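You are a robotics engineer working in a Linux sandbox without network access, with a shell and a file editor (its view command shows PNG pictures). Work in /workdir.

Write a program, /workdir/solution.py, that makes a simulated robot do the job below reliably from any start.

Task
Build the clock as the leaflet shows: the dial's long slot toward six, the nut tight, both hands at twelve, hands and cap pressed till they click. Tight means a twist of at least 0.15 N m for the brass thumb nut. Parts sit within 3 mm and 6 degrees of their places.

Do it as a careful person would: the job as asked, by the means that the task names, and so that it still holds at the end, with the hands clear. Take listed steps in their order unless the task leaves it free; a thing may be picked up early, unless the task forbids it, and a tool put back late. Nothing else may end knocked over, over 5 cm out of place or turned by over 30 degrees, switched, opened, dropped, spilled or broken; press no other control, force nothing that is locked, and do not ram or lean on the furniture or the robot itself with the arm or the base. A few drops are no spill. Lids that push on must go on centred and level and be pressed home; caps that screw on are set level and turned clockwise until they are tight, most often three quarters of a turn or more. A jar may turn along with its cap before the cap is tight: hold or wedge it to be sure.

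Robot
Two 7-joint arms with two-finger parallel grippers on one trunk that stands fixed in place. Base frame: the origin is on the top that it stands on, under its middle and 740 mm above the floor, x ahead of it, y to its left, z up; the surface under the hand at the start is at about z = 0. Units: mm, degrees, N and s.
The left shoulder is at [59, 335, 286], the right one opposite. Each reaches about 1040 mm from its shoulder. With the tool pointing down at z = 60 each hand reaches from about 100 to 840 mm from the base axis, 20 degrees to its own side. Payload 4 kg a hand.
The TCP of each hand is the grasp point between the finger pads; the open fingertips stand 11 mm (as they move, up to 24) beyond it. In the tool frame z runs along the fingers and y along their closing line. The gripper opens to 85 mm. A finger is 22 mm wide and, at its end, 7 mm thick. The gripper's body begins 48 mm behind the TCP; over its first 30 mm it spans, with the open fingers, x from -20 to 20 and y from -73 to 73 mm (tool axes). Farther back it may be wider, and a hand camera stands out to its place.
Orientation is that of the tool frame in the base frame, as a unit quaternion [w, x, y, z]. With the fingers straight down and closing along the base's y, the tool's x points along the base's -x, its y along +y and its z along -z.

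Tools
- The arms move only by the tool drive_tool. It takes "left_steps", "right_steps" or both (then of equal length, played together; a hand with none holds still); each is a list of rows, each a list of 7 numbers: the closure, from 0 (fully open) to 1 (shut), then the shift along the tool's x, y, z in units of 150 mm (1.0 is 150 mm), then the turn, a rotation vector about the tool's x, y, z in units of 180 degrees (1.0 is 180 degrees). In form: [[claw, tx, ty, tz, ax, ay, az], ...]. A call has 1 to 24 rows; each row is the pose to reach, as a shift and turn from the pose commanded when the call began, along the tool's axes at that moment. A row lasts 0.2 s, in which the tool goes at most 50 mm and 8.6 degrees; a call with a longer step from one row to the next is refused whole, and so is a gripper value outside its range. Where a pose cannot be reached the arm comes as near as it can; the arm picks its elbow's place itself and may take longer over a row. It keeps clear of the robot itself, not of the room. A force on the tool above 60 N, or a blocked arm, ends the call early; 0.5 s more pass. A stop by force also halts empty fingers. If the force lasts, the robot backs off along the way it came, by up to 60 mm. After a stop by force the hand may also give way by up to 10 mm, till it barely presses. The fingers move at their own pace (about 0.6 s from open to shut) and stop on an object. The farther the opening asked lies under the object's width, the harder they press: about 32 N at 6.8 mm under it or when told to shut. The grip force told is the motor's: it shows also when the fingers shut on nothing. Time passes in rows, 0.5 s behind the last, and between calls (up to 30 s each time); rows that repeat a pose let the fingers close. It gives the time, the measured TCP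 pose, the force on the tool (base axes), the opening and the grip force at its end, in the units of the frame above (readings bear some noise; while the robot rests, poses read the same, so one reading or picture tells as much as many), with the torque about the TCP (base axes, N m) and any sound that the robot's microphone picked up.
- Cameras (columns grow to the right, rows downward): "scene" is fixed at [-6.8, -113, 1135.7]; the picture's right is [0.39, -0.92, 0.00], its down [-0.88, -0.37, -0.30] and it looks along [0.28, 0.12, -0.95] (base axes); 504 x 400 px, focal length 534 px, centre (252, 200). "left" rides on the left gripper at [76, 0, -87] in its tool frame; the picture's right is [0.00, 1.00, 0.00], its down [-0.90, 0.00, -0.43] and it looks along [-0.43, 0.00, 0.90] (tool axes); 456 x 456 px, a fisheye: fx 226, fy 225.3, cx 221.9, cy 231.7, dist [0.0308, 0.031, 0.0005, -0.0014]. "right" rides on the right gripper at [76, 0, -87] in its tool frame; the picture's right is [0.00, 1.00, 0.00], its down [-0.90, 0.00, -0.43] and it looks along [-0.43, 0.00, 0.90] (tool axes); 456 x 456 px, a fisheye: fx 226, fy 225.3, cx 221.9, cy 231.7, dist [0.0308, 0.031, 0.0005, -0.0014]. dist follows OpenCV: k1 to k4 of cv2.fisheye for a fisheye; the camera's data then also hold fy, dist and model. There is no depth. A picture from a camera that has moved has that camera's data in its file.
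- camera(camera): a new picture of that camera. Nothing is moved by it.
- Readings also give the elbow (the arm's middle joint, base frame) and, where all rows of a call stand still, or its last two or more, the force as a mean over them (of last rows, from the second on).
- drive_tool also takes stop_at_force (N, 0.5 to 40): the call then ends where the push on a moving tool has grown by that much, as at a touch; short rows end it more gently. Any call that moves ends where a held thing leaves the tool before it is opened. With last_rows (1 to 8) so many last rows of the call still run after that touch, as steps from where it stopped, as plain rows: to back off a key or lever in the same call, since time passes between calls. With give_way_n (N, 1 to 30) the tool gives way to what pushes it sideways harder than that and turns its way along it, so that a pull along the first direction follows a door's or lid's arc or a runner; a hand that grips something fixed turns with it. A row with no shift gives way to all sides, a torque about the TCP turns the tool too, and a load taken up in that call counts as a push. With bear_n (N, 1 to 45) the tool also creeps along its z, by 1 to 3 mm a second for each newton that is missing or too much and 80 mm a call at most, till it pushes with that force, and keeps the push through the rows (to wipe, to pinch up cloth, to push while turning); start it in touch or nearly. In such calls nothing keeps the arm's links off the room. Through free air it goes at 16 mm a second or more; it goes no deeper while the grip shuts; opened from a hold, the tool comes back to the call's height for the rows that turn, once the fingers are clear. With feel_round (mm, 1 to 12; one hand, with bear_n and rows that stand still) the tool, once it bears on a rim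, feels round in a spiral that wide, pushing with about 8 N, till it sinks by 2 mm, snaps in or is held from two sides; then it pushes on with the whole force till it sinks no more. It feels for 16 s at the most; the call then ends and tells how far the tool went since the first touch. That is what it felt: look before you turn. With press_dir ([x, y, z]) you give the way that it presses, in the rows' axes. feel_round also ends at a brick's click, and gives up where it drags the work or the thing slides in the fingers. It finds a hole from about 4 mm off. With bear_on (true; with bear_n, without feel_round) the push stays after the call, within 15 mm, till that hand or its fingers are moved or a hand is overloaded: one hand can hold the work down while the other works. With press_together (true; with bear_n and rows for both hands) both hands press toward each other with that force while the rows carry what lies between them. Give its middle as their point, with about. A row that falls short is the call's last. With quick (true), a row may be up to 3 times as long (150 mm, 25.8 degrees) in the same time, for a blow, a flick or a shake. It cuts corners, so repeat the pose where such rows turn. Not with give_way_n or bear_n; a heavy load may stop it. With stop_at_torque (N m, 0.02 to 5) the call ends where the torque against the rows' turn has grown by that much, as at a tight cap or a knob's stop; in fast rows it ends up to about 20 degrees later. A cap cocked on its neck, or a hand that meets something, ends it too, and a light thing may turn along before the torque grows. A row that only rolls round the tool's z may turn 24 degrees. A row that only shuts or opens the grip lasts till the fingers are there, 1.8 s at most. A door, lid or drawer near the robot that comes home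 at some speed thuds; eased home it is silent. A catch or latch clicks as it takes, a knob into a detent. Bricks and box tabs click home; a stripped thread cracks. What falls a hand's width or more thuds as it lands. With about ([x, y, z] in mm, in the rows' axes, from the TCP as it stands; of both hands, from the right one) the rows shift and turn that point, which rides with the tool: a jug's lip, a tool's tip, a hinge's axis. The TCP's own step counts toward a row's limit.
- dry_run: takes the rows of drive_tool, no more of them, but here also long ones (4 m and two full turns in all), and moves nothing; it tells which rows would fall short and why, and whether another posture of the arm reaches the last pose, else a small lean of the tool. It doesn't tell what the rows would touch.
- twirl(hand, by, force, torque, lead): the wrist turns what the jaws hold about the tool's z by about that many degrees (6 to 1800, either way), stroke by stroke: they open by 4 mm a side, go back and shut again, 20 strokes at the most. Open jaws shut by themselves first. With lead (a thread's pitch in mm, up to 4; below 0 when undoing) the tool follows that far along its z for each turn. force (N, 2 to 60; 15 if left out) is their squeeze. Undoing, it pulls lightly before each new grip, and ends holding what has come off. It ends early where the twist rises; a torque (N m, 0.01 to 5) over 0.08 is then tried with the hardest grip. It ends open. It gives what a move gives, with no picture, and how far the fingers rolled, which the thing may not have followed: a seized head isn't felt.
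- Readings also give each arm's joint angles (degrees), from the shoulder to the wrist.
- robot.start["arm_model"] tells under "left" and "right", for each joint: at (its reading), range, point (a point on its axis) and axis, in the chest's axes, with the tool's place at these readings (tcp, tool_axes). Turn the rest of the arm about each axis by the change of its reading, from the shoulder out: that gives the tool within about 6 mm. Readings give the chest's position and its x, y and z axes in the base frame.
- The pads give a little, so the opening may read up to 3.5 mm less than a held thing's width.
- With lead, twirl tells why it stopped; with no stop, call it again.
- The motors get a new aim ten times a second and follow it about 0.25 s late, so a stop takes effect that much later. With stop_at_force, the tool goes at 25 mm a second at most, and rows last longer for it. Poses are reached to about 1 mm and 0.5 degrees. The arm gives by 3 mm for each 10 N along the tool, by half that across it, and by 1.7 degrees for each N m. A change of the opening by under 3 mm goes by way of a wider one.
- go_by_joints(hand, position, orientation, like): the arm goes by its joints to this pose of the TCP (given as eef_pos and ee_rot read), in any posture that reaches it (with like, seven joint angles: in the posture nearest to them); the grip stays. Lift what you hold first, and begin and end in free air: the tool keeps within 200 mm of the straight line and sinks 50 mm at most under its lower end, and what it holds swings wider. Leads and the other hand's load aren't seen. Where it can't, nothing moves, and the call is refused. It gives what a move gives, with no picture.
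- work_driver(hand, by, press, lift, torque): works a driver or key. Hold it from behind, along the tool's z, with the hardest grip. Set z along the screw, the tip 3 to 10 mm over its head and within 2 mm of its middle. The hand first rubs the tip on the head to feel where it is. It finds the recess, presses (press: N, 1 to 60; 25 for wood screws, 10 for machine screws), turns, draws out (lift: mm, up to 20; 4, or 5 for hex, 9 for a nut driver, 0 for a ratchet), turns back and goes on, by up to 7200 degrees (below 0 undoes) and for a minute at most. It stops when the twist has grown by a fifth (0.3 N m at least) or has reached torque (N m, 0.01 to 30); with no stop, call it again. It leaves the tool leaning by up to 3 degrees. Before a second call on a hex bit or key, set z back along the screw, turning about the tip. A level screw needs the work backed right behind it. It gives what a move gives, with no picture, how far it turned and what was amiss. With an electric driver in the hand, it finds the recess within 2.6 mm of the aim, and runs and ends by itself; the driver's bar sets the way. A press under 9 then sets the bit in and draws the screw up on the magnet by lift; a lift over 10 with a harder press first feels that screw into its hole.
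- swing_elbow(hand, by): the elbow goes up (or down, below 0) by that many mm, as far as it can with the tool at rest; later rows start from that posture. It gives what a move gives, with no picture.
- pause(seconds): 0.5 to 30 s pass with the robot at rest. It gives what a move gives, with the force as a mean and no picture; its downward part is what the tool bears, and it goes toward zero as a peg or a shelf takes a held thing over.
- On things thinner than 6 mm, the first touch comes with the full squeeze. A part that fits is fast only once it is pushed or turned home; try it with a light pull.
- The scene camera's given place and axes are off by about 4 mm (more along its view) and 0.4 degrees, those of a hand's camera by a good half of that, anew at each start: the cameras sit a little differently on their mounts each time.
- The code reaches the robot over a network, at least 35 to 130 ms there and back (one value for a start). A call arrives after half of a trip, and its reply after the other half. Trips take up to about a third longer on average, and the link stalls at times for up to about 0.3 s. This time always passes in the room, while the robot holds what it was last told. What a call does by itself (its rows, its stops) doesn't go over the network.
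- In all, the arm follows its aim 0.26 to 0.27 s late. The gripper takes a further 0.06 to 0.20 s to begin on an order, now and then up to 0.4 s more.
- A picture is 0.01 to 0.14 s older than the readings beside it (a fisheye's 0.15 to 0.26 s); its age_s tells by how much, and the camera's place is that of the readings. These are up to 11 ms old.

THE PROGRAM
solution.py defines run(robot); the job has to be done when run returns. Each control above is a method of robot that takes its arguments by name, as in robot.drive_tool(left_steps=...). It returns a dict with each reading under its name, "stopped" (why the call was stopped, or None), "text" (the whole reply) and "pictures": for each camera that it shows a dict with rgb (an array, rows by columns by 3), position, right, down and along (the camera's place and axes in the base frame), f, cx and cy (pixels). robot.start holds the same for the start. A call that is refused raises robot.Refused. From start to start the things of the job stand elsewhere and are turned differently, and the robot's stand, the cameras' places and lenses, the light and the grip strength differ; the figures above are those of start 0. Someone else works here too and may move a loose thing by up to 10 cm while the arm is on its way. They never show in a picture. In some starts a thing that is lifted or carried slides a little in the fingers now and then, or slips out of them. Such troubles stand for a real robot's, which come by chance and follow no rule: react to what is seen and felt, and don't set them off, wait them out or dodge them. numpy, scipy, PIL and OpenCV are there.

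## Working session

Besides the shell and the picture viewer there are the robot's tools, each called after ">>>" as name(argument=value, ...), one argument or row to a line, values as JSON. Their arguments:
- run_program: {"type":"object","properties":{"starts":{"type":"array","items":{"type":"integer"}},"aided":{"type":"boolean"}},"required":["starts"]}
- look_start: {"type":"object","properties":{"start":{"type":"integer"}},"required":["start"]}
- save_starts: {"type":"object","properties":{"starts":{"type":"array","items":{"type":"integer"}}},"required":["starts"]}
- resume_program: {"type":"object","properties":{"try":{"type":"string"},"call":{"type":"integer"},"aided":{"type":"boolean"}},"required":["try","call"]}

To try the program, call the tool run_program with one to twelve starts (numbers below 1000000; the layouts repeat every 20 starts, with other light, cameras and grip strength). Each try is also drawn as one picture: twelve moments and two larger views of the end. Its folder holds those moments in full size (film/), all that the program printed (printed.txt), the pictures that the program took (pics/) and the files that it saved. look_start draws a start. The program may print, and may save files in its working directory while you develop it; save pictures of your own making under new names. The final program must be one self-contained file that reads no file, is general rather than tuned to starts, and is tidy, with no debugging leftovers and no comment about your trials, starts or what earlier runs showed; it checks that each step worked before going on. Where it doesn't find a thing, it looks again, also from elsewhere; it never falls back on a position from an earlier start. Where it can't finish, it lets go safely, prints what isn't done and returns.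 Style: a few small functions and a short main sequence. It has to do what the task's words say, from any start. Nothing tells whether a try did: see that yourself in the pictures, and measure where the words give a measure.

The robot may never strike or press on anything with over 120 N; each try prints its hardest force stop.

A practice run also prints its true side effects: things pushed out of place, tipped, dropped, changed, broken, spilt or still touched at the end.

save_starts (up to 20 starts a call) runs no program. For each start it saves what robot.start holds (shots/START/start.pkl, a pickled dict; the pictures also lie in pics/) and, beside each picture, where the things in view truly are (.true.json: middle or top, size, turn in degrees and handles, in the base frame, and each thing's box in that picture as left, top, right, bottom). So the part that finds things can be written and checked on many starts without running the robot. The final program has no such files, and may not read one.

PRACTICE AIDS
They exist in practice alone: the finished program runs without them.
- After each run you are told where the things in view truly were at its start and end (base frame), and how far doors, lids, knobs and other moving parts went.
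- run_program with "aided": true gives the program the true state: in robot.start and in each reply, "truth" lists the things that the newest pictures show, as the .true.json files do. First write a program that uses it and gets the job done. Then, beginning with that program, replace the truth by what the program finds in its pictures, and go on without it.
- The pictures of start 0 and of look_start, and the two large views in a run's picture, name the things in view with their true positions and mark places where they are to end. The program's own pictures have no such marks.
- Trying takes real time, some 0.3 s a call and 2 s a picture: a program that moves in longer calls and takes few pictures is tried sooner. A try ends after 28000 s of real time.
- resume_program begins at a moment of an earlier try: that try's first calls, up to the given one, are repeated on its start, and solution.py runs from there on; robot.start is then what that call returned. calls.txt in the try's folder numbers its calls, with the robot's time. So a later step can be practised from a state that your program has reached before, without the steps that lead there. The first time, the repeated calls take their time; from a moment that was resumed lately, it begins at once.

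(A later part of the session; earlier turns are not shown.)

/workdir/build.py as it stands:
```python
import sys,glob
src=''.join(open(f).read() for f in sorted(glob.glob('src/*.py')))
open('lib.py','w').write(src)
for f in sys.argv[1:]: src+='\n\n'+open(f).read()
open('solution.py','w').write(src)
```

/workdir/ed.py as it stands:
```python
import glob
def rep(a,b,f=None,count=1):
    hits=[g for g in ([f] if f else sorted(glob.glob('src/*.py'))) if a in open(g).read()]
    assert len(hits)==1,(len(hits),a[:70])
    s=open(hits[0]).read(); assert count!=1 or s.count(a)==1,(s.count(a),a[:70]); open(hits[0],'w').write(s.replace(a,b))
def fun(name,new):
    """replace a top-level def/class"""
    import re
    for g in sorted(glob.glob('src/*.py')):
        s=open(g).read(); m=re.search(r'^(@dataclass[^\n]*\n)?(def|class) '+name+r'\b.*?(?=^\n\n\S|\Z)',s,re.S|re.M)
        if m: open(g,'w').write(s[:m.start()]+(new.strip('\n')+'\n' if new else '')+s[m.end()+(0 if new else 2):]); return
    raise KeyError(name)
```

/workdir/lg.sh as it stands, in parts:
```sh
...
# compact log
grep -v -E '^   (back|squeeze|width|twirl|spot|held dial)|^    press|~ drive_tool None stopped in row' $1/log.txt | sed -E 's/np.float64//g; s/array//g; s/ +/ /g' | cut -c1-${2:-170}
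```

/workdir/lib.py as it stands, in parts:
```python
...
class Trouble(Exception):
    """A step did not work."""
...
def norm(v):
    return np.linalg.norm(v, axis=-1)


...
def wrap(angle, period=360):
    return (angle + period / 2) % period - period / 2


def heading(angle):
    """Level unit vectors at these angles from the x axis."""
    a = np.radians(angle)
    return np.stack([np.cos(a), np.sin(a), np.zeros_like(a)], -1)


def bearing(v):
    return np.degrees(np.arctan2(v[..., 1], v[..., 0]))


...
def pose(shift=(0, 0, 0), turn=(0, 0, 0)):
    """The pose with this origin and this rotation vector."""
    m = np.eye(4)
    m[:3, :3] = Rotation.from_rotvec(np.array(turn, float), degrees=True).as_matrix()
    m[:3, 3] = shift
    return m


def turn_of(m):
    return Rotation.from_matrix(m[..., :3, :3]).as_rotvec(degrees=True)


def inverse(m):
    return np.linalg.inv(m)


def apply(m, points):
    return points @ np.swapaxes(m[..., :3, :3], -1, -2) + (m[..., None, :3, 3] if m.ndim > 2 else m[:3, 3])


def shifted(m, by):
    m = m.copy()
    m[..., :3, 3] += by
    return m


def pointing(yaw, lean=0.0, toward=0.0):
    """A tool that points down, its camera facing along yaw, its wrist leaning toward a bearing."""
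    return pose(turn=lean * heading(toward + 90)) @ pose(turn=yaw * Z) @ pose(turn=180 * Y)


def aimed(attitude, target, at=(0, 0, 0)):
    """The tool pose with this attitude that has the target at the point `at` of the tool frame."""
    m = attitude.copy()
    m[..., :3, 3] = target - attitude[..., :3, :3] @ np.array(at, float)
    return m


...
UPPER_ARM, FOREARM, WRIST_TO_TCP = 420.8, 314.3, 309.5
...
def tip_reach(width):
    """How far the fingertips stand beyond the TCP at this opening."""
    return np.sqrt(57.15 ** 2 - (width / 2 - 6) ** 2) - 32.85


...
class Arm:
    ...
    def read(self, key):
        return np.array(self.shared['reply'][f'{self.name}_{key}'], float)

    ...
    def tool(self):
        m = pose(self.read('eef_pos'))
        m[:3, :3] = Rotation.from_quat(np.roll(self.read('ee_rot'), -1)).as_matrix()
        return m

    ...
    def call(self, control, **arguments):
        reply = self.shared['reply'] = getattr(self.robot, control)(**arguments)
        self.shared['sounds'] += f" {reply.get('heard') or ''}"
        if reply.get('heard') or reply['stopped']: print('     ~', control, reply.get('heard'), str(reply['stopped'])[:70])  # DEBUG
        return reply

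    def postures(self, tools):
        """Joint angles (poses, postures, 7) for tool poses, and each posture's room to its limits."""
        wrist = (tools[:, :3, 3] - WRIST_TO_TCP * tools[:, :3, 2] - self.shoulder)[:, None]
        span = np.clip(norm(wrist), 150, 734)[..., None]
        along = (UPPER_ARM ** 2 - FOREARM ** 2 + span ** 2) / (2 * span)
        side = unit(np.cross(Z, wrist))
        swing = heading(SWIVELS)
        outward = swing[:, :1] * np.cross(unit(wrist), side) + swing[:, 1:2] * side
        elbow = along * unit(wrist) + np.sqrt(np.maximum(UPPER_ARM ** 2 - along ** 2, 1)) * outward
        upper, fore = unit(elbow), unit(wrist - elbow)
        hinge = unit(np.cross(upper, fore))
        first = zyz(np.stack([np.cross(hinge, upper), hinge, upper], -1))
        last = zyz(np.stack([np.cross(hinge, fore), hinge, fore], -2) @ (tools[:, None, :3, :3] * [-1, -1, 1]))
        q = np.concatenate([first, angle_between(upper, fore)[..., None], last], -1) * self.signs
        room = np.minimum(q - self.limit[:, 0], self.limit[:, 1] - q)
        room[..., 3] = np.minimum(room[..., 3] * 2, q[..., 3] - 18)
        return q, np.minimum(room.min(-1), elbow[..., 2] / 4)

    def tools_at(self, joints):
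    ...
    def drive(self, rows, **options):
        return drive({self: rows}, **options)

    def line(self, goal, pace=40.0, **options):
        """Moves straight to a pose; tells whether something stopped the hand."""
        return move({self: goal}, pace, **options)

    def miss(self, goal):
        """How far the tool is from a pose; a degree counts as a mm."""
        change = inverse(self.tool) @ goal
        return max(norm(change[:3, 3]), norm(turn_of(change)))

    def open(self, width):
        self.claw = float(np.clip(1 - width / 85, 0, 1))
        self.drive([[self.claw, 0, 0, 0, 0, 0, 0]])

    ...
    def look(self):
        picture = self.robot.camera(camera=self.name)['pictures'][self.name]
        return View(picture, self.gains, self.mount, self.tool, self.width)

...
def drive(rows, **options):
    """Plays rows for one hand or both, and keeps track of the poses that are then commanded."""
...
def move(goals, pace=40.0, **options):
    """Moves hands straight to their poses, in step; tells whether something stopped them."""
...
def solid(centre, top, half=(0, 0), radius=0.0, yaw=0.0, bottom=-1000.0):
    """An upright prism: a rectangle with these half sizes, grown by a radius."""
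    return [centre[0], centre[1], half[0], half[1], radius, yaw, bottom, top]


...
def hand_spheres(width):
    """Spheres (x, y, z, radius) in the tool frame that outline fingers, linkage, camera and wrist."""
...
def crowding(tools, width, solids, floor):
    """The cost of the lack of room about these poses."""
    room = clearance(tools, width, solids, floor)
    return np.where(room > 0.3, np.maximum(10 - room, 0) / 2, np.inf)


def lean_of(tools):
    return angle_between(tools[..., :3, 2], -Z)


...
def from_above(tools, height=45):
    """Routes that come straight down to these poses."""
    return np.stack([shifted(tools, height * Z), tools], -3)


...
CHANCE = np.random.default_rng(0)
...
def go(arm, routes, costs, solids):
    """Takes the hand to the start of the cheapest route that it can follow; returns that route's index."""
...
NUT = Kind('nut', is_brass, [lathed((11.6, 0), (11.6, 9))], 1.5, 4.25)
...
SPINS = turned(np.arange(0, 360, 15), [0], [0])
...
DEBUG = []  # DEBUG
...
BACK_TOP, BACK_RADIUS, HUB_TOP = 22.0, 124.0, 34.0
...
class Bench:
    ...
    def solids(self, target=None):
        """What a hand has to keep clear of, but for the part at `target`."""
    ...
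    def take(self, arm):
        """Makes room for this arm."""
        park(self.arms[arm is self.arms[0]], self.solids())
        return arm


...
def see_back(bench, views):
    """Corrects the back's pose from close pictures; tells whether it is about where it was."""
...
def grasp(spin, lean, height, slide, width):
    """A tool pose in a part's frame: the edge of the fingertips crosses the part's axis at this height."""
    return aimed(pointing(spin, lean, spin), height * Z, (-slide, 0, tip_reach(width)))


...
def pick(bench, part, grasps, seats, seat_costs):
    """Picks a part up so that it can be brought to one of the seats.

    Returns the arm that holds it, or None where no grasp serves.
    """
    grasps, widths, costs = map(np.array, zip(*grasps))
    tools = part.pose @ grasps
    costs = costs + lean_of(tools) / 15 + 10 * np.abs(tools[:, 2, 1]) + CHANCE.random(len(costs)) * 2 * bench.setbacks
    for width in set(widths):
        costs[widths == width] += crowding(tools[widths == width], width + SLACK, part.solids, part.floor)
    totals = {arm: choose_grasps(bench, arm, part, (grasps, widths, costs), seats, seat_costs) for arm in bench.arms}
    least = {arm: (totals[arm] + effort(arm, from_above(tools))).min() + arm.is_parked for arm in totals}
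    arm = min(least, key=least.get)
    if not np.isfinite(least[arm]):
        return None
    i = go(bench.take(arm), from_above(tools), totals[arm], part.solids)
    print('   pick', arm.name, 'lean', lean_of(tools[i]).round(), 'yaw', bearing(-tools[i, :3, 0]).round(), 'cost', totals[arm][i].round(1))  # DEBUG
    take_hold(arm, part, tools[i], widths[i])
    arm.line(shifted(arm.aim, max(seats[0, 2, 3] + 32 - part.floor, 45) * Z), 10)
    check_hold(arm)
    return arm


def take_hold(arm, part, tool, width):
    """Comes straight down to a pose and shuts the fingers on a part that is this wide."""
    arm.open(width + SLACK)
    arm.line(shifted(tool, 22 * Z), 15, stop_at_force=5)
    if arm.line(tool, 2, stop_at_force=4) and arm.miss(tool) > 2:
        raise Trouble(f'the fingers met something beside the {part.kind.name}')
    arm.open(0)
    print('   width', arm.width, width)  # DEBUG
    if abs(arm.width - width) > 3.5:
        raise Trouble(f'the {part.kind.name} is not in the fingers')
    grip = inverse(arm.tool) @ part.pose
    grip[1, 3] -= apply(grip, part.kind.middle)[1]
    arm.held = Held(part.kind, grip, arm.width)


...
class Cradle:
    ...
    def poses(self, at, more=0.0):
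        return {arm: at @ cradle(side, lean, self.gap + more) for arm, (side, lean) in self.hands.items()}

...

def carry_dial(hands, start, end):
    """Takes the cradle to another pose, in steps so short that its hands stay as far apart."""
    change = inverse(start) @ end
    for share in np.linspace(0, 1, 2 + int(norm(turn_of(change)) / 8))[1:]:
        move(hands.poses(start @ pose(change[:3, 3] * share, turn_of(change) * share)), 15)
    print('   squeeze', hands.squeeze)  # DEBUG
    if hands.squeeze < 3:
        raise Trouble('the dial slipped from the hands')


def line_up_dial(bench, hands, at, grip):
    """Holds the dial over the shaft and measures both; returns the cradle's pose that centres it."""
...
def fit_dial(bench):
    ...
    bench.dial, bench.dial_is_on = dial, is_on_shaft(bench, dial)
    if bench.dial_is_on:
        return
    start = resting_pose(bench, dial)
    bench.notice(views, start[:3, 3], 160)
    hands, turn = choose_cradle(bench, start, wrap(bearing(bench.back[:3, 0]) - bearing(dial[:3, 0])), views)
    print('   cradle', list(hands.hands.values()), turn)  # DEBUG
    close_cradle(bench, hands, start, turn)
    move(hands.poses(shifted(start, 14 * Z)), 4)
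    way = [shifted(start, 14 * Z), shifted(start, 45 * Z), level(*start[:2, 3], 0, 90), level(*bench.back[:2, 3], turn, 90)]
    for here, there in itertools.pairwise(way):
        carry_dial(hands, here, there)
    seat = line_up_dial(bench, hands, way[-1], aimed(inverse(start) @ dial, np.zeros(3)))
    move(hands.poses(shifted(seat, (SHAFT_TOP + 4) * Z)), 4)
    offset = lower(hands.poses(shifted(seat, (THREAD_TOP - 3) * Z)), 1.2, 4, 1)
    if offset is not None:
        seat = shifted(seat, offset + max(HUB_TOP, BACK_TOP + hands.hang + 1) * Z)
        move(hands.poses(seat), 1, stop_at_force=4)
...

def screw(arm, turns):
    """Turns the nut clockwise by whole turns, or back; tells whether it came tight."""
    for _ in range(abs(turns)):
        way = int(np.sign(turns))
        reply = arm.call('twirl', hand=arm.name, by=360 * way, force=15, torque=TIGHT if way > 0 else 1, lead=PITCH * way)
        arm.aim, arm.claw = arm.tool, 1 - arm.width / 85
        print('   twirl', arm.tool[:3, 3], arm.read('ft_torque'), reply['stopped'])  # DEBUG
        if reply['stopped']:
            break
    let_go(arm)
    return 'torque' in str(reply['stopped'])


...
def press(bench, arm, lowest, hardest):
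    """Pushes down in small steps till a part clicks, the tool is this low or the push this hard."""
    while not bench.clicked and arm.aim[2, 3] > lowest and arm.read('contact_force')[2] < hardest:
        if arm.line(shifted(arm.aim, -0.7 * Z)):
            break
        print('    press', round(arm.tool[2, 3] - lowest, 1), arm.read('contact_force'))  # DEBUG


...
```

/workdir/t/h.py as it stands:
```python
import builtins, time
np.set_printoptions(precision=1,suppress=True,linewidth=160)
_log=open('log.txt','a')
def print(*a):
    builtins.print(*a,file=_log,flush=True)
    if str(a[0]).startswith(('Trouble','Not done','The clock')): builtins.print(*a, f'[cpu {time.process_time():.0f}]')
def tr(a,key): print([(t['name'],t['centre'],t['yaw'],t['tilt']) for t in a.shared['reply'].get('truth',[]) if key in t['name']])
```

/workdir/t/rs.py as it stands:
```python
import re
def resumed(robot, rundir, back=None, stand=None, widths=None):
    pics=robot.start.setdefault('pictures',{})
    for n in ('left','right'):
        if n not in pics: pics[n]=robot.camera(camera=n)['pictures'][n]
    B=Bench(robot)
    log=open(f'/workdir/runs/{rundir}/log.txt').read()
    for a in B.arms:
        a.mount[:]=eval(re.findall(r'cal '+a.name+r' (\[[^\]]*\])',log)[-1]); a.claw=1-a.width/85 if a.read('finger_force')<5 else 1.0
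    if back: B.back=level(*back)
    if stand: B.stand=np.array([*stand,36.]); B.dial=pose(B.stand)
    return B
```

```bash
cd /workdir && grep -B3 -E 'is not in the fingers|fingers met' runs/035_start74/log.txt runs/035_start66/log.txt -h | sed -E 's/np.float64//g; s/array//g; s/ +/ /g' | cut -c1-170; grep -h -A1 -E 'saw green bead.*\[2[0-9][0-9]\. +2[0-9][0-9]' runs/035_start74/log.txt | cut -c1-140; cat > /tmp/rf.py <<'EOF'
import sys,re,glob; sys.path.insert(0,'.')
from lib import *
seen=set()
for f in glob.glob('runs/03[345]_*/log.txt')+glob.glob('data/0*/log.txt'):
    for l in open(f):
        if l.startswith('REFUSED'):
            g=re.findall(r'\[([^\]]*)\]',l)
            if len(g)<3: continue
            name=l.split()[1]; side=1 if name=='left' else -1
            q=np.array(g[1].split(),float); p=np.array(g[2].split(),float)
            sh=np.array([59,335*side,286.]); signs=np.array([-1,1,1,1,1,1,1])*np.where(np.arange(7)%2,1,side)
            m=pose(sh); pts=[]
            for i,L in enumerate([0,UPPER_ARM,0,FOREARM,0,WRIST_TO_TCP,0]):
                m=m@pose(turn=q[i]*signs[i]*(Y if i%2 else Z)); m[:3,3]+=L*m[:3,2]
                if L: pts.append(m[:3,3].copy())
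            k=(name,tuple((pts[0]/30).round()),tuple((pts[1]/30).round()))
            if k in seen: continue
            seen.add(k)
            print(name,'elbow',pts[0].round(),'wrist',pts[1].round(),'tcp',p.round(),'wrist-othershoulder',norm((pts[1]-sh*[1,-1,1])[:2]).round())
EOF
python3 /tmp/rf.py
```

```text
 saw green bead left [258. 283. 10.] (([258.1, 282.4, 0.3]), (0.0)) [(0.0, 0.79, 0.75), (179.0, 0.74, 0.74), (51.0, 0.64, 0.72), (27.0, 0.53, 0.72)]
 pick right lean 0.0 yaw 105.0 cost 4.2
 width 0.0 17.6
Trouble: the green bead is not in the fingers.
--
 saw minute hand right [ 192. -358. 10.] (([ 201.2, -329.6, 0.5]), (0.0)) [(0.0, 0.99, 0.84)]
 pick left lean 0.0 yaw 80.0 cost 4.4
 ~ drive_tool None stopped in row 12 (left hand): the force on the tool changed by as muc
Trouble: the fingers met something beside the minute hand.
--
 saw minute hand right [ 191. -358. 10.] (([ 200.8, -329.5, -0.1]), (0.0)) [(0.0, 0.99, 0.84)]
 pick left lean 0.0 yaw 80.0 cost 4.8
 ~ drive_tool None stopped in row 11 (left hand): the force on the tool changed by as muc
Trouble: the fingers met something beside the minute hand.
--
 saw hour hand right [ 139. -560. 10.] (([ 121.2, -549.5, -0. ]), (3.0)) [(0.0, 0.81, 0.71), (3.0, 0.86, 0.79), (18.0, 0.75, 0.7), (165.0, 0.75, 0.69)]
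 pick right lean 27.0 yaw 101.0 cost 15.4
 width 0.0 16.0
Trouble: the hour hand is not in the fingers.
   saw green bead left [258. 283.  10.] (array([258.1, 282.4,   0.3]), np.float64(0.0)) [(0.0, 0.79, 0.75), (179.0, 0.74, 0.74), (51.0, 0.64
   pick right lean 0.0 yaw 105.0 cost 4.2
--
   saw green bead left [218. 202.  10.] (array([217.7, 201.9,   0.5]), np.float64(0.0)) [(0.0, 0.89, 0.75)]
   pick right lean 0.0 yaw -180.0 cost 5.6
left elbow [-99.  11. 503.] wrist [  -7. -143.  245.] tcp [210. -13.  68.] wrist-othershoulder 203.0
right elbow [127. -15. 551.] wrist [188. 272. 438.] tcp [189. 277. 122.] wrist-othershoulder 144.0
right elbow [-54. -23. 545.] wrist [211.  48. 393.] tcp [212.  52.  82.] wrist-othershoulder 325.0
right elbow [-57. -34. 556.] wrist [136. 139. 378.] tcp [133. 147.  68.] wrist-othershoulder 211.0
right elbow [-85. -26. 533.] wrist [ 78. 176. 357.] tcp [76. 56. 79.] wrist-othershoulder 160.0
left elbow [-121.   68.  556.] wrist [ 54. -86. 346.] tcp [ 122. -199.   64.] wrist-othershoulder 249.0
right elbow [-31. -57. 589.] wrist [-105.  169.  382.] tcp [-102.  176.   70.] wrist-othershoulder 233.0
right elbow [135.  21. 496.] wrist [195. 307. 379.] tcp [194. 312.  77.] wrist-othershoulder 139.0
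right elbow [ 18.  53. 444.] wrist [196. 306. 384.] tcp [194. 312.  77.] wrist-othershoulder 140.0
right elbow [103.  27. 496.] wrist [197. 307. 390.] tcp [194. 312.  77.] wrist-othershoulder 141.0
right elbow [ 18.  53. 444.] wrist [193. 309. 388.] tcp [194. 312.  77.] wrist-othershoulder 136.0
left elbow [-59.  56. 578.] wrist [218. -36. 462.] tcp [378.  96. 233.] wrist-othershoulder 338.0
right elbow [ -24. -108.  631.] wrist [-105.  115.  424.] tcp [-40. 109. 117.] wrist-othershoulder 274.0
left elbow [126. -46. 450.] wrist [ 180. -350.  390.] tcp [ 182. -355.   82.] wrist-othershoulder 122.0
right elbow [-102.   11.  464.] wrist [162. 158. 378.] tcp [162. 161.  68.] wrist-othershoulder 205.0
left elbow [143. -27. 484.] wrist [ 211. -321.  397.] tcp [ 210. -328.   83.] wrist-othershoulder 152.0
left elbow [205.  23. 527.] wrist [ 198. -277.  434.] tcp [ 203. -277.  127.] wrist-othershoulder 150.0
```

```bash
cd /workdir && cat > /tmp/e.py <<'EOF'
exec(open('ed.py').read())
rep("""        return q, np.minimum(room.min(-1), elbow[..., 2] / 4)
""", """        forearm = self.shoulder + np.linspace(elbow, wrist, 4)
        off_mast = np.hypot(forearm[..., 0] - forearm[..., 0].clip(-120, 0), forearm[..., 1]).min(0)
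        off_shoulder = norm((forearm[-1] - self.shoulder * [1, -1, 1])[..., :2])
        return q, np.min([room.min(-1), elbow[..., 2] / 4, (off_mast - 55) / 2, (off_shoulder - 140) / 2], 0)
""")
rep("""each posture's room to its limits.""", """each posture's room to its limits and the robot.""")
rep(""".min() + arm.is_parked for arm in totals}""", """.min() + arm.is_parked + 2 * bench.setbacks * CHANCE.random()
             for arm in totals}""")
rep("""    if arm.line(tool, 2, stop_at_force=4) and arm.miss(tool) > 2:
""", """    if arm.line(tool, 2, stop_at_force=4) and arm.miss(tool) > 3:
        print('   miss', (arm.tool - tool)[:3, 3], arm.read('contact_force'))  # DEBUG
""")
fun('carry_dial', '''def carry_dial(hands, start, end):
    """Takes the cradle slowly to another pose, in short stages after each of which its squeeze is corrected."""
    change = inverse(start) @ end
    shift, turn = change[:3, 3], turn_of(change)
    for share in np.linspace(0, 1, 2 + int(max(norm(turn) / 6, norm(shift) / 60)))[1:]:
        move(hands.poses(start @ pose(shift * share, turn * share)), 4)
        print('   squeeze', round(hands.squeeze, 1))  # DEBUG
        if hands.squeeze < 3:
            raise Trouble('the dial slipped from the hands')
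        hands.gap += np.clip((hands.squeeze - 12) / 8, -0.5, 0.5)
''')
rep("""    move(hands.poses(shifted(start, 14 * Z)), 4)
    way = [shifted(start, 14 * Z), shifted(start, 45 * Z),""", """    way = [start, shifted(start, 45 * Z),""")
EOF
python3 -c "exec(open('/tmp/e.py').read())"; grep -n 'nut tight' runs/035_start65/log.txt; grep -E 'twirl' runs/035_start65/log.txt | cut -c1-150; grep -n -E 'twirl' runs/035_start65/calls.txt | tail -2; grep '^   back' runs/035_start65/log.txt | sed -n 4,7p; cat t/g1.py | head -40
```

```text
50:== done the nut tight 456.9
   twirl [301.7 -46.8  69. ] [ 0.  -0.   0.1] None
   twirl [300.9 -46.7  70.5] [0. 0. 0.] None
   twirl [301.  -46.6  69.1] [0. 0. 0.] None
   twirl [301.2 -46.6  68.5] [0. 0. 0.] None
   twirl [301.1 -46.5  67.9] [ 0.  0. -0.] None
   twirl [301.4 -46.6  67.6] [-0.1  0.  -0. ] None
     ~ twirl None the twist at the wrist rose to the torque asked for
   twirl [301.6 -46.5  67.5] [ 0. -0.  0.] the twist at the wrist rose to the torque asked for
149:149 434.1 s twirl
150:150 445.4 s twirl
   back [301.3 -46.3] 0.3 1.0
   back [301.1 -47. ] 0.3 0.82
   back [301.3 -46.7] 0.3 0.94
   back [300.2 -46.2] 0.2 0.96
import sys,time; sys.path.insert(0,'.')
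from dd import *
import lib
class Done(Exception): pass
def bench_of(s):
    d=f'data/033_start{s}'; V=views_of(d); F=Fake(s%20); B=Bench(F); T=truth(s%20)
    c,yaw=backof(T); B.back=level(*c[:2],yaw); B.dial=level(*tfind(T,'dial')['centre'][:2],0,36); B.stand=B.dial[:3,3].copy(); B.dial_is_on=True
    B.overviews=V[2:10]; B.notice(B.overviews); return B,V
def part_of(B,V,kind,p,k=0):
    p=np.array(p,float); W=[v for v in V if norm(v.origin-p)<200 and v.shows(v.project(p))][k:k+2]
    at=measure(kind,W,p); at,floor=settled(B,kind,W,at); m=apply(at,kind.middle); B.forget(m)
    wood=[c for c in boards(W,m,48,4) if norm(c[:2]-m[:2])>kind.radius+2]
    return Part(kind,at,floor,B.solids(m)+wood)
def trial(B,part):
    kind=part.kind; print(kind.name,apply(part.pose,kind.middle),tilt_of(part.pose).round(),part.floor)
    B.take=lambda a:a
    places=resting_places(B,kind,part.pose)
    def hold(arm,part,tool,width):
        grip=inverse(tool)@part.pose; tools=places[0]@inverse(grip)
        c=places[1]+lean_of(tools)/15+crowding(tools,width+9,B.solids(),-0.7)+effort(arm,from_above(tools)); i=c.argmin()
        print('    width',width,'seat',places[0][i,:3,3],'tilt',tilt_of(places[0][i]).round(),'lean',lean_of(tools[i]).round(),c[i].round(1)); raise Done
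    lib.take_hold=hold; lib.swing_to=lambda *a:True
    t=time.time()
    try: print('   none',pick(B,part,righting_grasps(kind),*places) or pick(B,part,side_grasps(kind),*places))
    except Done: pass
    print('    t',round(time.time()-t,1))
if __name__=='__main__':
  for s,kind,p,k in ((28,BLUE_BEAD,(405,249,10),-2-2),(28,NUT,(307,-353,16),0),(35,ORANGE,(513,-42,10),0),(37,MINUTE,(216,-342,10),-4),(28,ORANGE,(239,284,10),0),(22,BLUE_BEAD,(187,78,10),2),(26,NUT,(369,-289,10),0)):
    B,V=bench_of(s); trial(B,part_of(B,V,kind,p,k))
```

```bash
cd /workdir && cat > t/e42.py <<'EOF'
def run(robot):
    B=resumed(robot,'035_start65',(301.3,-46.5,0.3),(363,-345)); a=min(B.arms,key=lambda a:a.tool[2,3])
    print(a.name,a.tool[:3,3],a.width)
    def tq():
        v=[]
        for _ in range(4): a.call('pause',seconds=0.5); v.append(a.read('ft_torque')[2])
        return round(float(np.mean(v)),3)
    print('free',tq()); a.open(0); y0=bearing(a.tool[:3,0]); print('grip',a.width,tq())
    for d in [1]*10+[-1]*8+[-4]*5:
        a.drive([[1,0,0,0,0,0,d/180]]); print(d,round(float(wrap(y0-bearing(a.tool[:3,0]))),1),tq())
    a.open(35); a.line(shifted(a.aim,50*Z)); see_back(B,[a.look()])
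EOF
python3 build.py t/h.py t/rs.py t/e42.py
```

```text
(no output)
```

>>> resume_program(
  try="035_start65",
  call=150,
)

```text
start 65: the program ran to its end; ended at 576 s after 129 calls; force stops 0; side effects: none; picture: runs/039_start65/film.png
truly, at the start (base frame, mm): oak clock back middle [314.0, -46.0, 33.0], turned -90.0 degrees; orange glass bead middle [141.0, 257.0, 10.0], turned 162.0 degrees; green glass bead middle [266.0, 383.0, 10.0], turned 86.0 degrees; green glass bead middle [152.0, 307.0, 10.0], turned -87.0 degrees; blue glass bead middle [468.0, 160.0, 9.0], turned -109.0 degrees; green glass bead middle [154.0, 373.0, 10.0], turned -138.0 degrees; green glass bead middle [362.0, 442.0, 10.0], turned 63.0 degrees; blue glass bead middle [417.0, 398.0, 10.0], turned 68.0 degrees; green glass bead middle [369.0, 387.0, 10.0], turned -175.0 degrees; green glass bead middle [141.0, 136.0, 10.0], turned -57.0 degrees; blue glass bead middle [275.0, 120.0, 10.0], turned 93.0 degrees; green glass bead middle [146.0, 73.0, 10.0], turned -81.0 degrees; green glass bead middle [159.0, 198.0, 10.0], turned -90.0 degrees; sand dollar dial middle [363.0, -345.0, 38.0], turned -90.0 degrees; brass thumb nut middle [292.0, -259.0, 17.0], turned 22.0 degrees; short hour hand middle [250.0, -396.0, 15.0], turned -164.0 degrees
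truly, at the end (base frame, mm): oak clock back middle [313.0, -45.0, 33.0], turned -80.0 degrees; orange glass bead middle [141.0, 257.0, 10.0], turned 162.0 degrees; green glass bead middle [266.0, 383.0, 10.0], turned 86.0 degrees; green glass bead middle [152.0, 307.0, 10.0], turned -87.0 degrees; blue glass bead middle [468.0, 160.0, 9.0], turned -109.0 degrees; green glass bead middle [154.0, 373.0, 10.0], turned -138.0 degrees; green glass bead middle [362.0, 442.0, 10.0], turned 63.0 degrees; green glass bead middle [369.0, 387.0, 10.0], turned -175.0 degrees; green glass bead middle [141.0, 136.0, 10.0], turned -57.0 degrees; blue glass bead middle [275.0, 120.0, 10.0], turned 93.0 degrees; green glass bead middle [146.0, 73.0, 10.0], turned -81.0 degrees; green glass bead middle [159.0, 198.0, 10.0], turned -90.0 degrees; sand dollar dial middle [301.0, -47.0, 36.0], turned -80.0 degrees; brass thumb nut middle [300.0, -47.0, 43.0], turned 72.0 degrees; short hour hand middle [250.0, -396.0, 15.0], turned -164.0 degrees; long minute hand middle [75.0, -227.0, 3.0], turned 112.0 degrees
```

```bash
cd /workdir && cat runs/039_start65/log.txt | tr '\n' '|'
```

```text
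left [301.6 -46.7  67.2] 34.9|free 0.01|grip 23.2 0.025|1 0.6 0.1|1 1.5 0.115|1 2.4 0.095|1 3.3 0.11|1 4.4 0.085|1 5.3 0.068|1 6.2 0.11|1 7.5 0.087|1 8.4 0.1|1 9.3 0.12|-1 9.3 -0.02|-1 8.3 0.033|-1 7.4 -0.04|-1 6.4 -0.062|-1 5.5 -0.1|-1 4.4 -0.077|-1 3.3 -0.037|-1 2.5 -0.072|-4 -1.7 -0.043|-4 -5.8 -0.05|-4 -9.7 -0.035|-4 -13.6 -0.05|-4 -17.8 -0.037|   back [299.9 -47.5] 1.4 0.38|
```

```bash
cd /workdir; cat > t/e42.py <<'EOF'
def run(robot):
    B=resumed(robot,'035_start65',(301.3,-46.5,0.3),(363,-345)); B.dial_is_on=True; a=min(B.arms,key=lambda a:a.tool[2,3]); o=B.arms[a is B.arms[0]]
    def tq():
        v=[]
        for _ in range(3): a.call('pause',seconds=0.5); v.append(a.read('ft_torque')[2])
        return round(float(np.mean(v)),3)
    def T():
        r=robot.camera(camera=a.name); return {t['name'].split()[-1]:t['yaw'] for t in r['truth'] if t['name'].split()[-1] in('back','dial','nut')}
    print('free',tq(),T()); a.open(0); y0=bearing(a.tool[:3,0]); print('grip',a.width,tq(),T(),a.read('contact_force'))
    def turn(d):
        a.drive([[1,0,0,0,0,0,d/180]]); t=tq(); print(d,round(float(wrap(y0-bearing(a.tool[:3,0]))),1),t,T(),a.read('contact_force')); return t
    for d in [3]*6: turn(d)
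    a.call('pause',seconds=0.5); print(a.shared['reply']['text'][:900])
    see_back(B,[a.look()])
    o.open(0)
    best=None
    spots=np.array([apply(B.back,110*heading(b)+BACK_TOP*Z) for b in (-75,-105)])
    tools=np.concatenate([aimed(np.array([pointing(y,30,-90) for y in (90,-90)]),s,(0,0,tip_reach(0))) for s in spots])
    t=tools[go(o,from_above(tools),0,B.solids())]
    o.line(shifted(t,6*Z),5,stop_at_force=5); o.line(shifted(t,-4*Z),1,stop_at_force=4)
    for k in range(8):
        o.line(shifted(o.aim,-1*Z)); print('hold',o.read('contact_force'))
        if o.read('contact_force')[2]>22: break
    for d in [3]*25:
        if turn(d)>0.3: break
    a.open(35); print(tq(),T())
EOF
python3 build.py t/h.py t/rs.py t/e42.py
```

```text
(no output)
```

>>> resume_program(
  try="035_start65",
  call=150,
  aided=true,
)

```text
start 65: the program ran to its end; ended at 603 s after 184 calls; force stops 0; side effects: clock back is still touched; picture: runs/040_start65/film.png
truly, at the start (base frame, mm): oak clock back middle [314.0, -46.0, 33.0], turned -90.0 degrees; orange glass bead middle [141.0, 257.0, 10.0], turned 162.0 degrees; green glass bead middle [266.0, 383.0, 10.0], turned 86.0 degrees; green glass bead middle [152.0, 307.0, 10.0], turned -87.0 degrees; blue glass bead middle [468.0, 160.0, 9.0], turned -109.0 degrees; green glass bead middle [154.0, 373.0, 10.0], turned -138.0 degrees; green glass bead middle [362.0, 442.0, 10.0], turned 63.0 degrees; blue glass bead middle [417.0, 398.0, 10.0], turned 68.0 degrees; green glass bead middle [369.0, 387.0, 10.0], turned -175.0 degrees; green glass bead middle [141.0, 136.0, 10.0], turned -57.0 degrees; blue glass bead middle [275.0, 120.0, 10.0], turned 93.0 degrees; green glass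 bead middle [146.0, 73.0, 10.0], turned -81.0 degrees; green glass bead middle [159.0, 198.0, 10.0], turned -90.0 degrees; sand dollar dial middle [363.0, -345.0, 38.0], turned -90.0 degrees; brass thumb nut middle [292.0, -259.0, 17.0], turned 22.0 degrees; short hour hand middle [250.0, -396.0, 15.0], turned -164.0 degrees
truly, at the end (base frame, mm): oak clock back middle [313.0, -49.0, 33.0], turned -103.0 degrees; orange glass bead middle [141.0, 257.0, 10.0], turned 162.0 degrees; green glass bead middle [266.0, 383.0, 10.0], turned 86.0 degrees; green glass bead middle [152.0, 307.0, 10.0], turned -87.0 degrees; blue glass bead middle [468.0, 160.0, 9.0], turned -109.0 degrees; green glass bead middle [141.0, 136.0, 10.0], turned -57.0 degrees; blue glass bead middle [275.0, 120.0, 10.0], turned 93.0 degrees; green glass bead middle [146.0, 73.0, 10.0], turned -81.0 degrees; green glass bead middle [159.0, 198.0, 10.0], turned -90.0 degrees; sand dollar dial middle [301.0, -46.0, 36.0], turned -103.0 degrees; brass thumb nut middle [301.0, -46.0, 42.0], turned 31.0 degrees; short hour hand middle [250.0, -396.0, 15.0], turned -164.0 degrees; long minute hand middle [75.0, -227.0, 3.0], turned 112.0 degrees; brass centre cap middle [209.0, -329.0, 18.0], turned -176.0 degrees; dial board middle [308.0, -315.0, 22.0], turned -90.0 degrees; leaflet middle [574.0, -15.0, 133.0], turned -92.0 degrees
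```

```bash
cd /workdir && cat runs/040_start65/log.txt | tr -d "'" | cut -c1-120 | grep -v -E '^(left|right)_'
```

```text
free -0.013 {back: -90.0, dial: -90.0, nut: 55.0}
grip 23.0 -0.007 {back: -90.0, dial: -90.0, nut: 55.0} [ 0.8 -0.8  0.5]
3 2.8 0.103 {back: -90.0, dial: -90.0, nut: 54.0} [-1.1  1.1  0.6]
3 5.9 0.07 {back: -93.0, dial: -93.0, nut: 51.0} [-0.1  1.1  0.4]
3 9.0 0.103 {back: -95.0, dial: -95.0, nut: 48.0} [0.2 0.  0.3]
3 11.8 0.08 {back: -98.0, dial: -98.0, nut: 46.0} [ 0.8  0.2 -0.2]
3 14.6 0.097 {back: -100.0, dial: -100.0, nut: 43.0} [ 0.7  0.4 -0.3]
3 17.9 0.063 {back: -103.0, dial: -103.0, nut: 40.0} [ 0.7  0.2 -0.8]
time: 479.7
chest position: [0.1, -0.2, 285.9]
chest axes: [[1.0, 0.0, -0.0001], [0.0, 1.0, 0.0], [0.0001, 0.0, 1.0]]
   back [300.  -46.3] -1.6 0.33
     ~ drive_tool None stopped in row 4 (right hand): the force on the tool changed by as muc
hold [ 0.9 -0.6  2.7]
hold [2.  0.6 3.5]
hold [ 2.6 -0.9  9.1]
hold [ 1.8 -0.2 10.5]
hold [ 0.7 -1.4 15.2]
hold [ 1.2 -0.3 17.3]
hold [-0.3 -3.4 22.3]
3 20.7 0.133 {back: -103.0, dial: -103.0, nut: 37.0} [-0.1  1.1  4.7]
3 23.5 0.137 {back: -103.0, dial: -103.0, nut: 36.0} [ 0.  -1.1  1.9]
3 26.5 0.123 {back: -103.0, dial: -103.0, nut: 34.0} [2.6 0.  1.4]
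3 29.8 0.097 {back: -103.0, dial: -103.0, nut: 34.0} [ 0.1 -0.2  1.7]
3 32.8 0.187 {back: -103.0, dial: -103.0, nut: 34.0} [0.  0.7 3.3]
3 35.8 0.047 {back: -103.0, dial: -103.0, nut: 34.0} [ 0.5 -0.1  1.4]
3 38.9 0.01 {back: -103.0, dial: -103.0, nut: 34.0} [-0.7  0.   0.8]
3 42.1 0.03 {back: -103.0, dial: -103.0, nut: 34.0} [0.7 0.5 0.7]
3 44.8 -0.04 {back: -103.0, dial: -103.0, nut: 34.0} [-0.8 -0.3  0.5]
3 48.0 -0.077 {back: -103.0, dial: -103.0, nut: 34.0} [-0.1 -4.8  0.1]
3 51.0 -0.007 {back: -103.0, dial: -103.0, nut: 34.0} [-1.9 -3.5  0.6]
3 53.7 0.097 {back: -103.0, dial: -103.0, nut: 34.0} [-1.   0.2  0.6]
3 56.5 0.207 {back: -103.0, dial: -103.0, nut: 33.0} [-2.6 -2.3 -1. ]
3 59.7 0.243 {back: -103.0, dial: -103.0, nut: 33.0} [-0.7 -2.9  0.5]
3 62.9 0.093 {back: -103.0, dial: -103.0, nut: 33.0} [-0.4 -3.   0.6]
3 65.6 0.12 {back: -103.0, dial: -103.0, nut: 32.0} [-0.4 -3.2  0.6]
3 69.0 0.05 {back: -103.0, dial: -103.0, nut: 32.0} [-0.8 -0.7 -0.3]
3 71.7 0.073 {back: -103.0, dial: -103.0, nut: 32.0} [ 0.  -3.5  0.1]
3 75.0 -0.057 {back: -103.0, dial: -103.0, nut: 32.0} [ 0.4 -0.5  0.1]
3 77.8 -0.05 {back: -103.0, dial: -103.0, nut: 32.0} [-1.  -1.2 -0.3]
3 81.2 -0.043 {back: -103.0, dial: -103.0, nut: 32.0} [-2.6 -2.3  0.6]
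3 83.7 0.1 {back: -103.0, dial: -103.0, nut: 32.0} [-3.1 -1.3  1.6]
3 86.6 0.143 {back: -103.0, dial: -103.0, nut: 32.0} [-1.7 -2.6  1.3]
3 89.7 0.177 {back: -103.0, dial: -103.0, nut: 32.0} [-3.3 -1.2  1.6]
3 92.6 0.11 {back: -103.0, dial: -103.0, nut: 31.0} [-3.4 -0.6  2.6]
-0.007 {back: -103.0, dial: -103.0, nut: 31.0}
```

```bash
cd /workdir && cat > /tmp/e.py <<'EOF'
exec(open('ed.py').read())
rep('''def screw(arm, turns):''', '''def hold_back(bench, arm):
    """Presses the back onto the table with a shut hand that leans away from the shaft; returns solids for that hand."""
    centre = bench.back[:3, 3]
    tools = np.array([aimed(pointing(side + yaw, lean, side), centre + 108 * heading(side) + BACK_TOP * Z, (0, 0, tip_reach(0) + 3))
                      for side in bearing(bench.back[:3, 0]) + np.arange(15, 360, 30)
                      for yaw in range(0, 360, 30) for lean in (30, 38, 46)])
    other_hand = [solid(centre, 200, radius=118, bottom=125), solid(centre, 420, radius=90, bottom=90)]
    costs = lean_of(tools) / 10 + crowding(shifted(tools, 5 * Z), 0, bench.solids() + other_hand, BACK_TOP)
    bench.take(arm).open(0)
    tool = tools[go(arm, from_above(tools), costs - arm.side * (tools[:, 1, 3] - centre[1]) / 15, bench.solids())]
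    arm.line(shifted(tool, 8 * Z), 8, stop_at_force=4)
    arm.line(shifted(tool, -4 * Z), 1, stop_at_force=4)
    press(bench, arm, tool[2, 3] - 12, 12)
    print('   hold', arm.name, (tool[:3, 3] - centre), lean_of(tool).round(), arm.tool[2, 3] - tool[2, 3], arm.read('contact_force'))  # DEBUG
    if arm.read('contact_force')[2] < 10:
        raise Trouble('the back is not under the hand')
    spheres = hand_spheres(0)
    return [solid(at, at[2] + r, radius=r, bottom=at[2] - r) for at, r in zip(apply(tool, spheres[:, :3]), spheres[:, 3]) if r > 9]


def screw(arm, turns):''')
EOF
python3 -c "exec(open('/tmp/e.py').read())"; cat > t/e42.py <<'EOF'
def run(robot):
    B=resumed(robot,'035_start65',(301.3,-46.5,0.3),(363,-345)); B.dial_is_on=True; a=min(B.arms,key=lambda a:a.tool[2,3]); o=B.arms[a is B.arms[0]]
    def T():
        r=robot.camera(camera=a.name); return [t['yaw'] for t in r['truth'] if t['name'].split()[-1] in('back','dial','nut')]
    seat=a.tool; a.line(shifted(a.aim,50*Z)); print(T())
    hs=hold_back(B,o)
    tools=B.back@pose(38*Z)@SPINS@grasp(0,0,NUT.tips+1,0,23.2)
    a.line(tools[go(a,from_above(tools),0,B.solids()+hs)],2,stop_at_force=4)
    for tq in (0.2,0.2,0.25,0.3,0.3,0.4):
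        t0=B.shared['reply']['time']
        r=a.call('twirl',hand=a.name,by=180,force=15,torque=tq,lead=1.25); a.aim,a.claw=a.tool,1-a.width/85
        print(tq,T(),round(r['time']-t0),{k:v for k,v in r.items() if not k.startswith(('left','right','chest','text','pict','truth','time'))},a.tool[2,3].round(1),o.read('contact_force'))
    print([l for l in r['text'].split('\n') if not l.startswith(('left','right','chest'))])
    a.open(0)
    for tq in (0.1,0.15,0.2,0.25,0.3,0.35):
        y0=bearing(a.tool[:3,0]); r=a.drive([[1,0,0,0,0,0,-k*1.5/180] for k in range(1,21)],stop_at_torque=tq); print('undo',tq,T(),wrap(bearing(a.tool[:3,0])-y0).round(1),a.read('ft_torque')[2],a.read('finger_force'))
        a.open(32); a.open(0)
EOF
python3 build.py t/h.py t/rs.py t/e42.py
```

```text
(no output)
```

>>> resume_program(
  try="035_start65",
  call=150,
  aided=true,
)

```text
start 65: the program ran to its end; ended at 605 s after 57 calls; force stops 0; side effects: clock back is still touched; clock nut is still touched; picture: runs/041_start65/film.png
truly, at the start (base frame, mm): oak clock back middle [314.0, -46.0, 33.0], turned -90.0 degrees; orange glass bead middle [141.0, 257.0, 10.0], turned 162.0 degrees; green glass bead middle [266.0, 383.0, 10.0], turned 86.0 degrees; green glass bead middle [152.0, 307.0, 10.0], turned -87.0 degrees; blue glass bead middle [468.0, 160.0, 9.0], turned -109.0 degrees; green glass bead middle [154.0, 373.0, 10.0], turned -138.0 degrees; green glass bead middle [362.0, 442.0, 10.0], turned 63.0 degrees; blue glass bead middle [417.0, 398.0, 10.0], turned 68.0 degrees; green glass bead middle [369.0, 387.0, 10.0], turned -175.0 degrees; green glass bead middle [141.0, 136.0, 10.0], turned -57.0 degrees; blue glass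 bead middle [275.0, 120.0, 10.0], turned 93.0 degrees; green glass bead middle [146.0, 73.0, 10.0], turned -81.0 degrees; green glass bead middle [159.0, 198.0, 10.0], turned -90.0 degrees; sand dollar dial middle [363.0, -345.0, 38.0], turned -90.0 degrees; brass thumb nut middle [292.0, -259.0, 17.0], turned 22.0 degrees; short hour hand middle [250.0, -396.0, 15.0], turned -164.0 degrees
truly, at the end (base frame, mm): oak clock back middle [312.0, -45.0, 33.0], turned -85.0 degrees; orange glass bead middle [141.0, 257.0, 10.0], turned 162.0 degrees; green glass bead middle [266.0, 383.0, 10.0], turned 86.0 degrees; green glass bead middle [152.0, 307.0, 10.0], turned -87.0 degrees; blue glass bead middle [468.0, 160.0, 9.0], turned -109.0 degrees; blue glass bead middle [417.0, 398.0, 10.0], turned 68.0 degrees; green glass bead middle [369.0, 387.0, 10.0], turned -175.0 degrees; green glass bead middle [141.0, 136.0, 10.0], turned -57.0 degrees; blue glass bead middle [275.0, 120.0, 10.0], turned 93.0 degrees; green glass bead middle [146.0, 73.0, 10.0], turned -81.0 degrees; green glass bead middle [159.0, 198.0, 10.0], turned -90.0 degrees; sand dollar dial middle [300.0, -46.0, 36.0], turned -85.0 degrees; brass thumb nut middle [299.0, -46.0, 42.0], turned 51.0 degrees; short hour hand middle [250.0, -396.0, 15.0], turned -164.0 degrees; long minute hand middle [75.0, -227.0, 3.0], turned 112.0 degrees; brass centre cap middle [209.0, -329.0, 18.0], turned -176.0 degrees
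```

```bash
cd /workdir && cat runs/041_start65/log.txt | tr -d "'" | grep -v '    press' | cut -c1-260
```

```text
[-90.0, -90.0, 55.0]
     ~ drive_tool None stopped in row 7 (right hand): the force on the tool changed by as muc
   hold right [  32.9 -120.2   43.3] 38.0 4.136186494364878 [-0.7 -1.4 13.2]
     ~ twirl None the twist at the wrist rose to the torque asked for
0.2 [-90.0, -90.0, 54.0] 11 {stopped: the twist at the wrist rose to the torque asked for, fingers rolled: 2.0, strokes: 2} 64.4 [ 0.  -2.  13.6]
     ~ twirl None the twist at the wrist rose to the torque asked for
0.2 [-90.0, -90.0, 50.0] 11 {stopped: the twist at the wrist rose to the torque asked for, fingers rolled: 1.0, strokes: 2} 64.5 [-0.2 -1.4 13.6]
     ~ twirl None the twist at the wrist rose to the torque asked for
0.25 [-90.0, -90.0, 47.0] 11 {stopped: the twist at the wrist rose to the torque asked for, fingers rolled: 1.0, strokes: 2} 64.7 [-1.5 -1.4 13.6]
     ~ twirl None the twist at the wrist rose to the torque asked for
0.3 [-90.0, -90.0, 47.0] 27 {stopped: the twist at the wrist rose to the torque asked for, fingers rolled: 120.0, strokes: 4} 65.4 [-0.1 -1.7 14. ]
     ~ twirl None the twist at the wrist rose to the torque asked for
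0.3 [-90.0, -90.0, 46.0] 18 {stopped: the twist at the wrist rose to the torque asked for, fingers rolled: 108.0, strokes: 3} 65.8 [-0.8 -1.5 13.8]
0.4 [-90.0, -90.0, 45.0] 20 {stopped: None, fingers rolled: 180.0, strokes: 2} 66.5 [-0.8 -1.7 13.8]
[time: 577.3, fingers rolled: 180.0, strokes: 2]
     ~ drive_tool None stopped in row 3 (left hand): the torque grew by the amount asked; the
undo 0.1 [-90.0, -90.0, 45.0] 1.6 0.2 33.9
     ~ drive_tool None stopped in row 2 (left hand): the torque grew by the amount asked; the
undo 0.15 [-90.0, -90.0, 45.0] 0.6 0.15 33.7
     ~ drive_tool None stopped in row 3 (left hand): the torque grew by the amount asked; the
undo 0.2 [-90.0, -90.0, 45.0] 1.3 0.12 33.4
     ~ drive_tool None stopped in row 3 (left hand): the torque grew by the amount asked; the
undo 0.25 [-90.0, -90.0, 45.0] 0.8 0.09 34.0
     ~ drive_tool None stopped in row 3 (left hand): the torque grew by the amount asked; the
undo 0.3 [-90.0, -90.0, 45.0] 3.2 -0.06 33.5
undo 0.35 [-85.0, -85.0, 51.0] 29.8 -0.15 33.3
```

```bash
cd /workdir; sed -i 's/press(bench, arm, tool\[2, 3\] - 12, 12)/press(bench, arm, tool[2, 3] - 14, 22)/; s/if arm.read(.contact_force.)\[2\] < 10:/if arm.read('"'"'contact_force'"'"')[2] < 15:/' src/j_main.py; cat > t/e42.py <<'EOF'
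def run(robot):
    B=resumed(robot,'035_start65',(301.3,-46.5,0.3),(363,-345)); B.dial_is_on=True; a=min(B.arms,key=lambda a:a.tool[2,3]); o=B.arms[a is B.arms[0]]
    def T():
        r=robot.camera(camera=a.name); return [t['yaw'] for t in r['truth'] if t['name'].split()[-1] in('back','nut')]
    def tq(n=3):
        v=[a.read('ft_torque')[2]]
        for _ in range(n): a.call('pause',seconds=0.5); v.append(a.read('ft_torque')[2])
        return ' '.join(f'{x:.2f}' for x in v)
    a.line(shifted(a.aim,50*Z)); print(T())
    hs=hold_back(B,o)
    tools=B.back@pose(38*Z)@SPINS@grasp(0,0,0,0,23.2)
    t=tools[go(a,from_above(tools),0,B.solids()+hs)]
    a.line(shifted(t,4*Z),4,stop_at_force=4); a.line(shifted(t,-3*Z),0.5,stop_at_force=3); print('touch',a.tool[2,3]-t[2,3],a.read('contact_force'))
    a.line(shifted(a.aim,1.8*Z)); print('free',tq(8),a.tool[2,3]-t[2,3],a.read('contact_force')); a.open(0); print('grip',tq(),T(),a.width,a.read('contact_force'),a.tool[2,3]-t[2,3])
    y0=bearing(a.tool[:3,0])
    for d in [2]*30:
        a.drive([[1,0,0,0,0,0,d/180]]); s=tq(); print(round(float(wrap(y0-bearing(a.tool[:3,0]))),1),s,T(),round(a.width,1))
        if a.read('ft_torque')[2]>0.45: break
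    print(a.shared['sounds'].strip())
EOF
python3 build.py t/h.py t/rs.py t/e42.py
```

```text
(no output)
```

>>> resume_program(
  try="035_start65",
  call=150,
  aided=true,
)

```text
start 65: the program ran to its end; ended at 620 s after 189 calls; force stops 0; side effects: clock back is still touched; clock nut is still touched; picture: runs/042_start65/film.png
truly, at the start (base frame, mm): oak clock back middle [314.0, -46.0, 33.0], turned -90.0 degrees; orange glass bead middle [141.0, 257.0, 10.0], turned 162.0 degrees; green glass bead middle [266.0, 383.0, 10.0], turned 86.0 degrees; green glass bead middle [152.0, 307.0, 10.0], turned -87.0 degrees; blue glass bead middle [468.0, 160.0, 9.0], turned -109.0 degrees; green glass bead middle [154.0, 373.0, 10.0], turned -138.0 degrees; green glass bead middle [362.0, 442.0, 10.0], turned 63.0 degrees; blue glass bead middle [417.0, 398.0, 10.0], turned 68.0 degrees; green glass bead middle [369.0, 387.0, 10.0], turned -175.0 degrees; green glass bead middle [141.0, 136.0, 10.0], turned -57.0 degrees; blue glass bead middle [275.0, 120.0, 10.0], turned 93.0 degrees; green glass bead middle [146.0, 73.0, 10.0], turned -81.0 degrees; green glass bead middle [159.0, 198.0, 10.0], turned -90.0 degrees; sand dollar dial middle [363.0, -345.0, 38.0], turned -90.0 degrees; brass thumb nut middle [292.0, -259.0, 17.0], turned 22.0 degrees; short hour hand middle [250.0, -396.0, 15.0], turned -164.0 degrees
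truly, at the end (base frame, mm): oak clock back middle [314.0, -49.0, 33.0], turned -101.0 degrees; orange glass bead middle [141.0, 257.0, 10.0], turned 162.0 degrees; green glass bead middle [266.0, 383.0, 10.0], turned 86.0 degrees; green glass bead middle [152.0, 307.0, 10.0], turned -87.0 degrees; blue glass bead middle [468.0, 160.0, 9.0], turned -109.0 degrees; green glass bead middle [141.0, 136.0, 10.0], turned -57.0 degrees; blue glass bead middle [275.0, 120.0, 10.0], turned 93.0 degrees; green glass bead middle [146.0, 73.0, 10.0], turned -81.0 degrees; green glass bead middle [159.0, 198.0, 10.0], turned -90.0 degrees; sand dollar dial middle [302.0, -46.0, 36.0], turned -100.0 degrees; brass thumb nut middle [302.0, -46.0, 42.0], turned 36.0 degrees; short hour hand middle [250.0, -396.0, 15.0], turned -164.0 degrees; long minute hand middle [75.0, -227.0, 3.0], turned 112.0 degrees; brass centre cap middle [209.0, -329.0, 18.0], turned -176.0 degrees; dial board middle [308.0, -315.0, 22.0], turned -90.0 degrees; leaflet middle [574.0, -15.0, 133.0], turned -92.0 degrees
```

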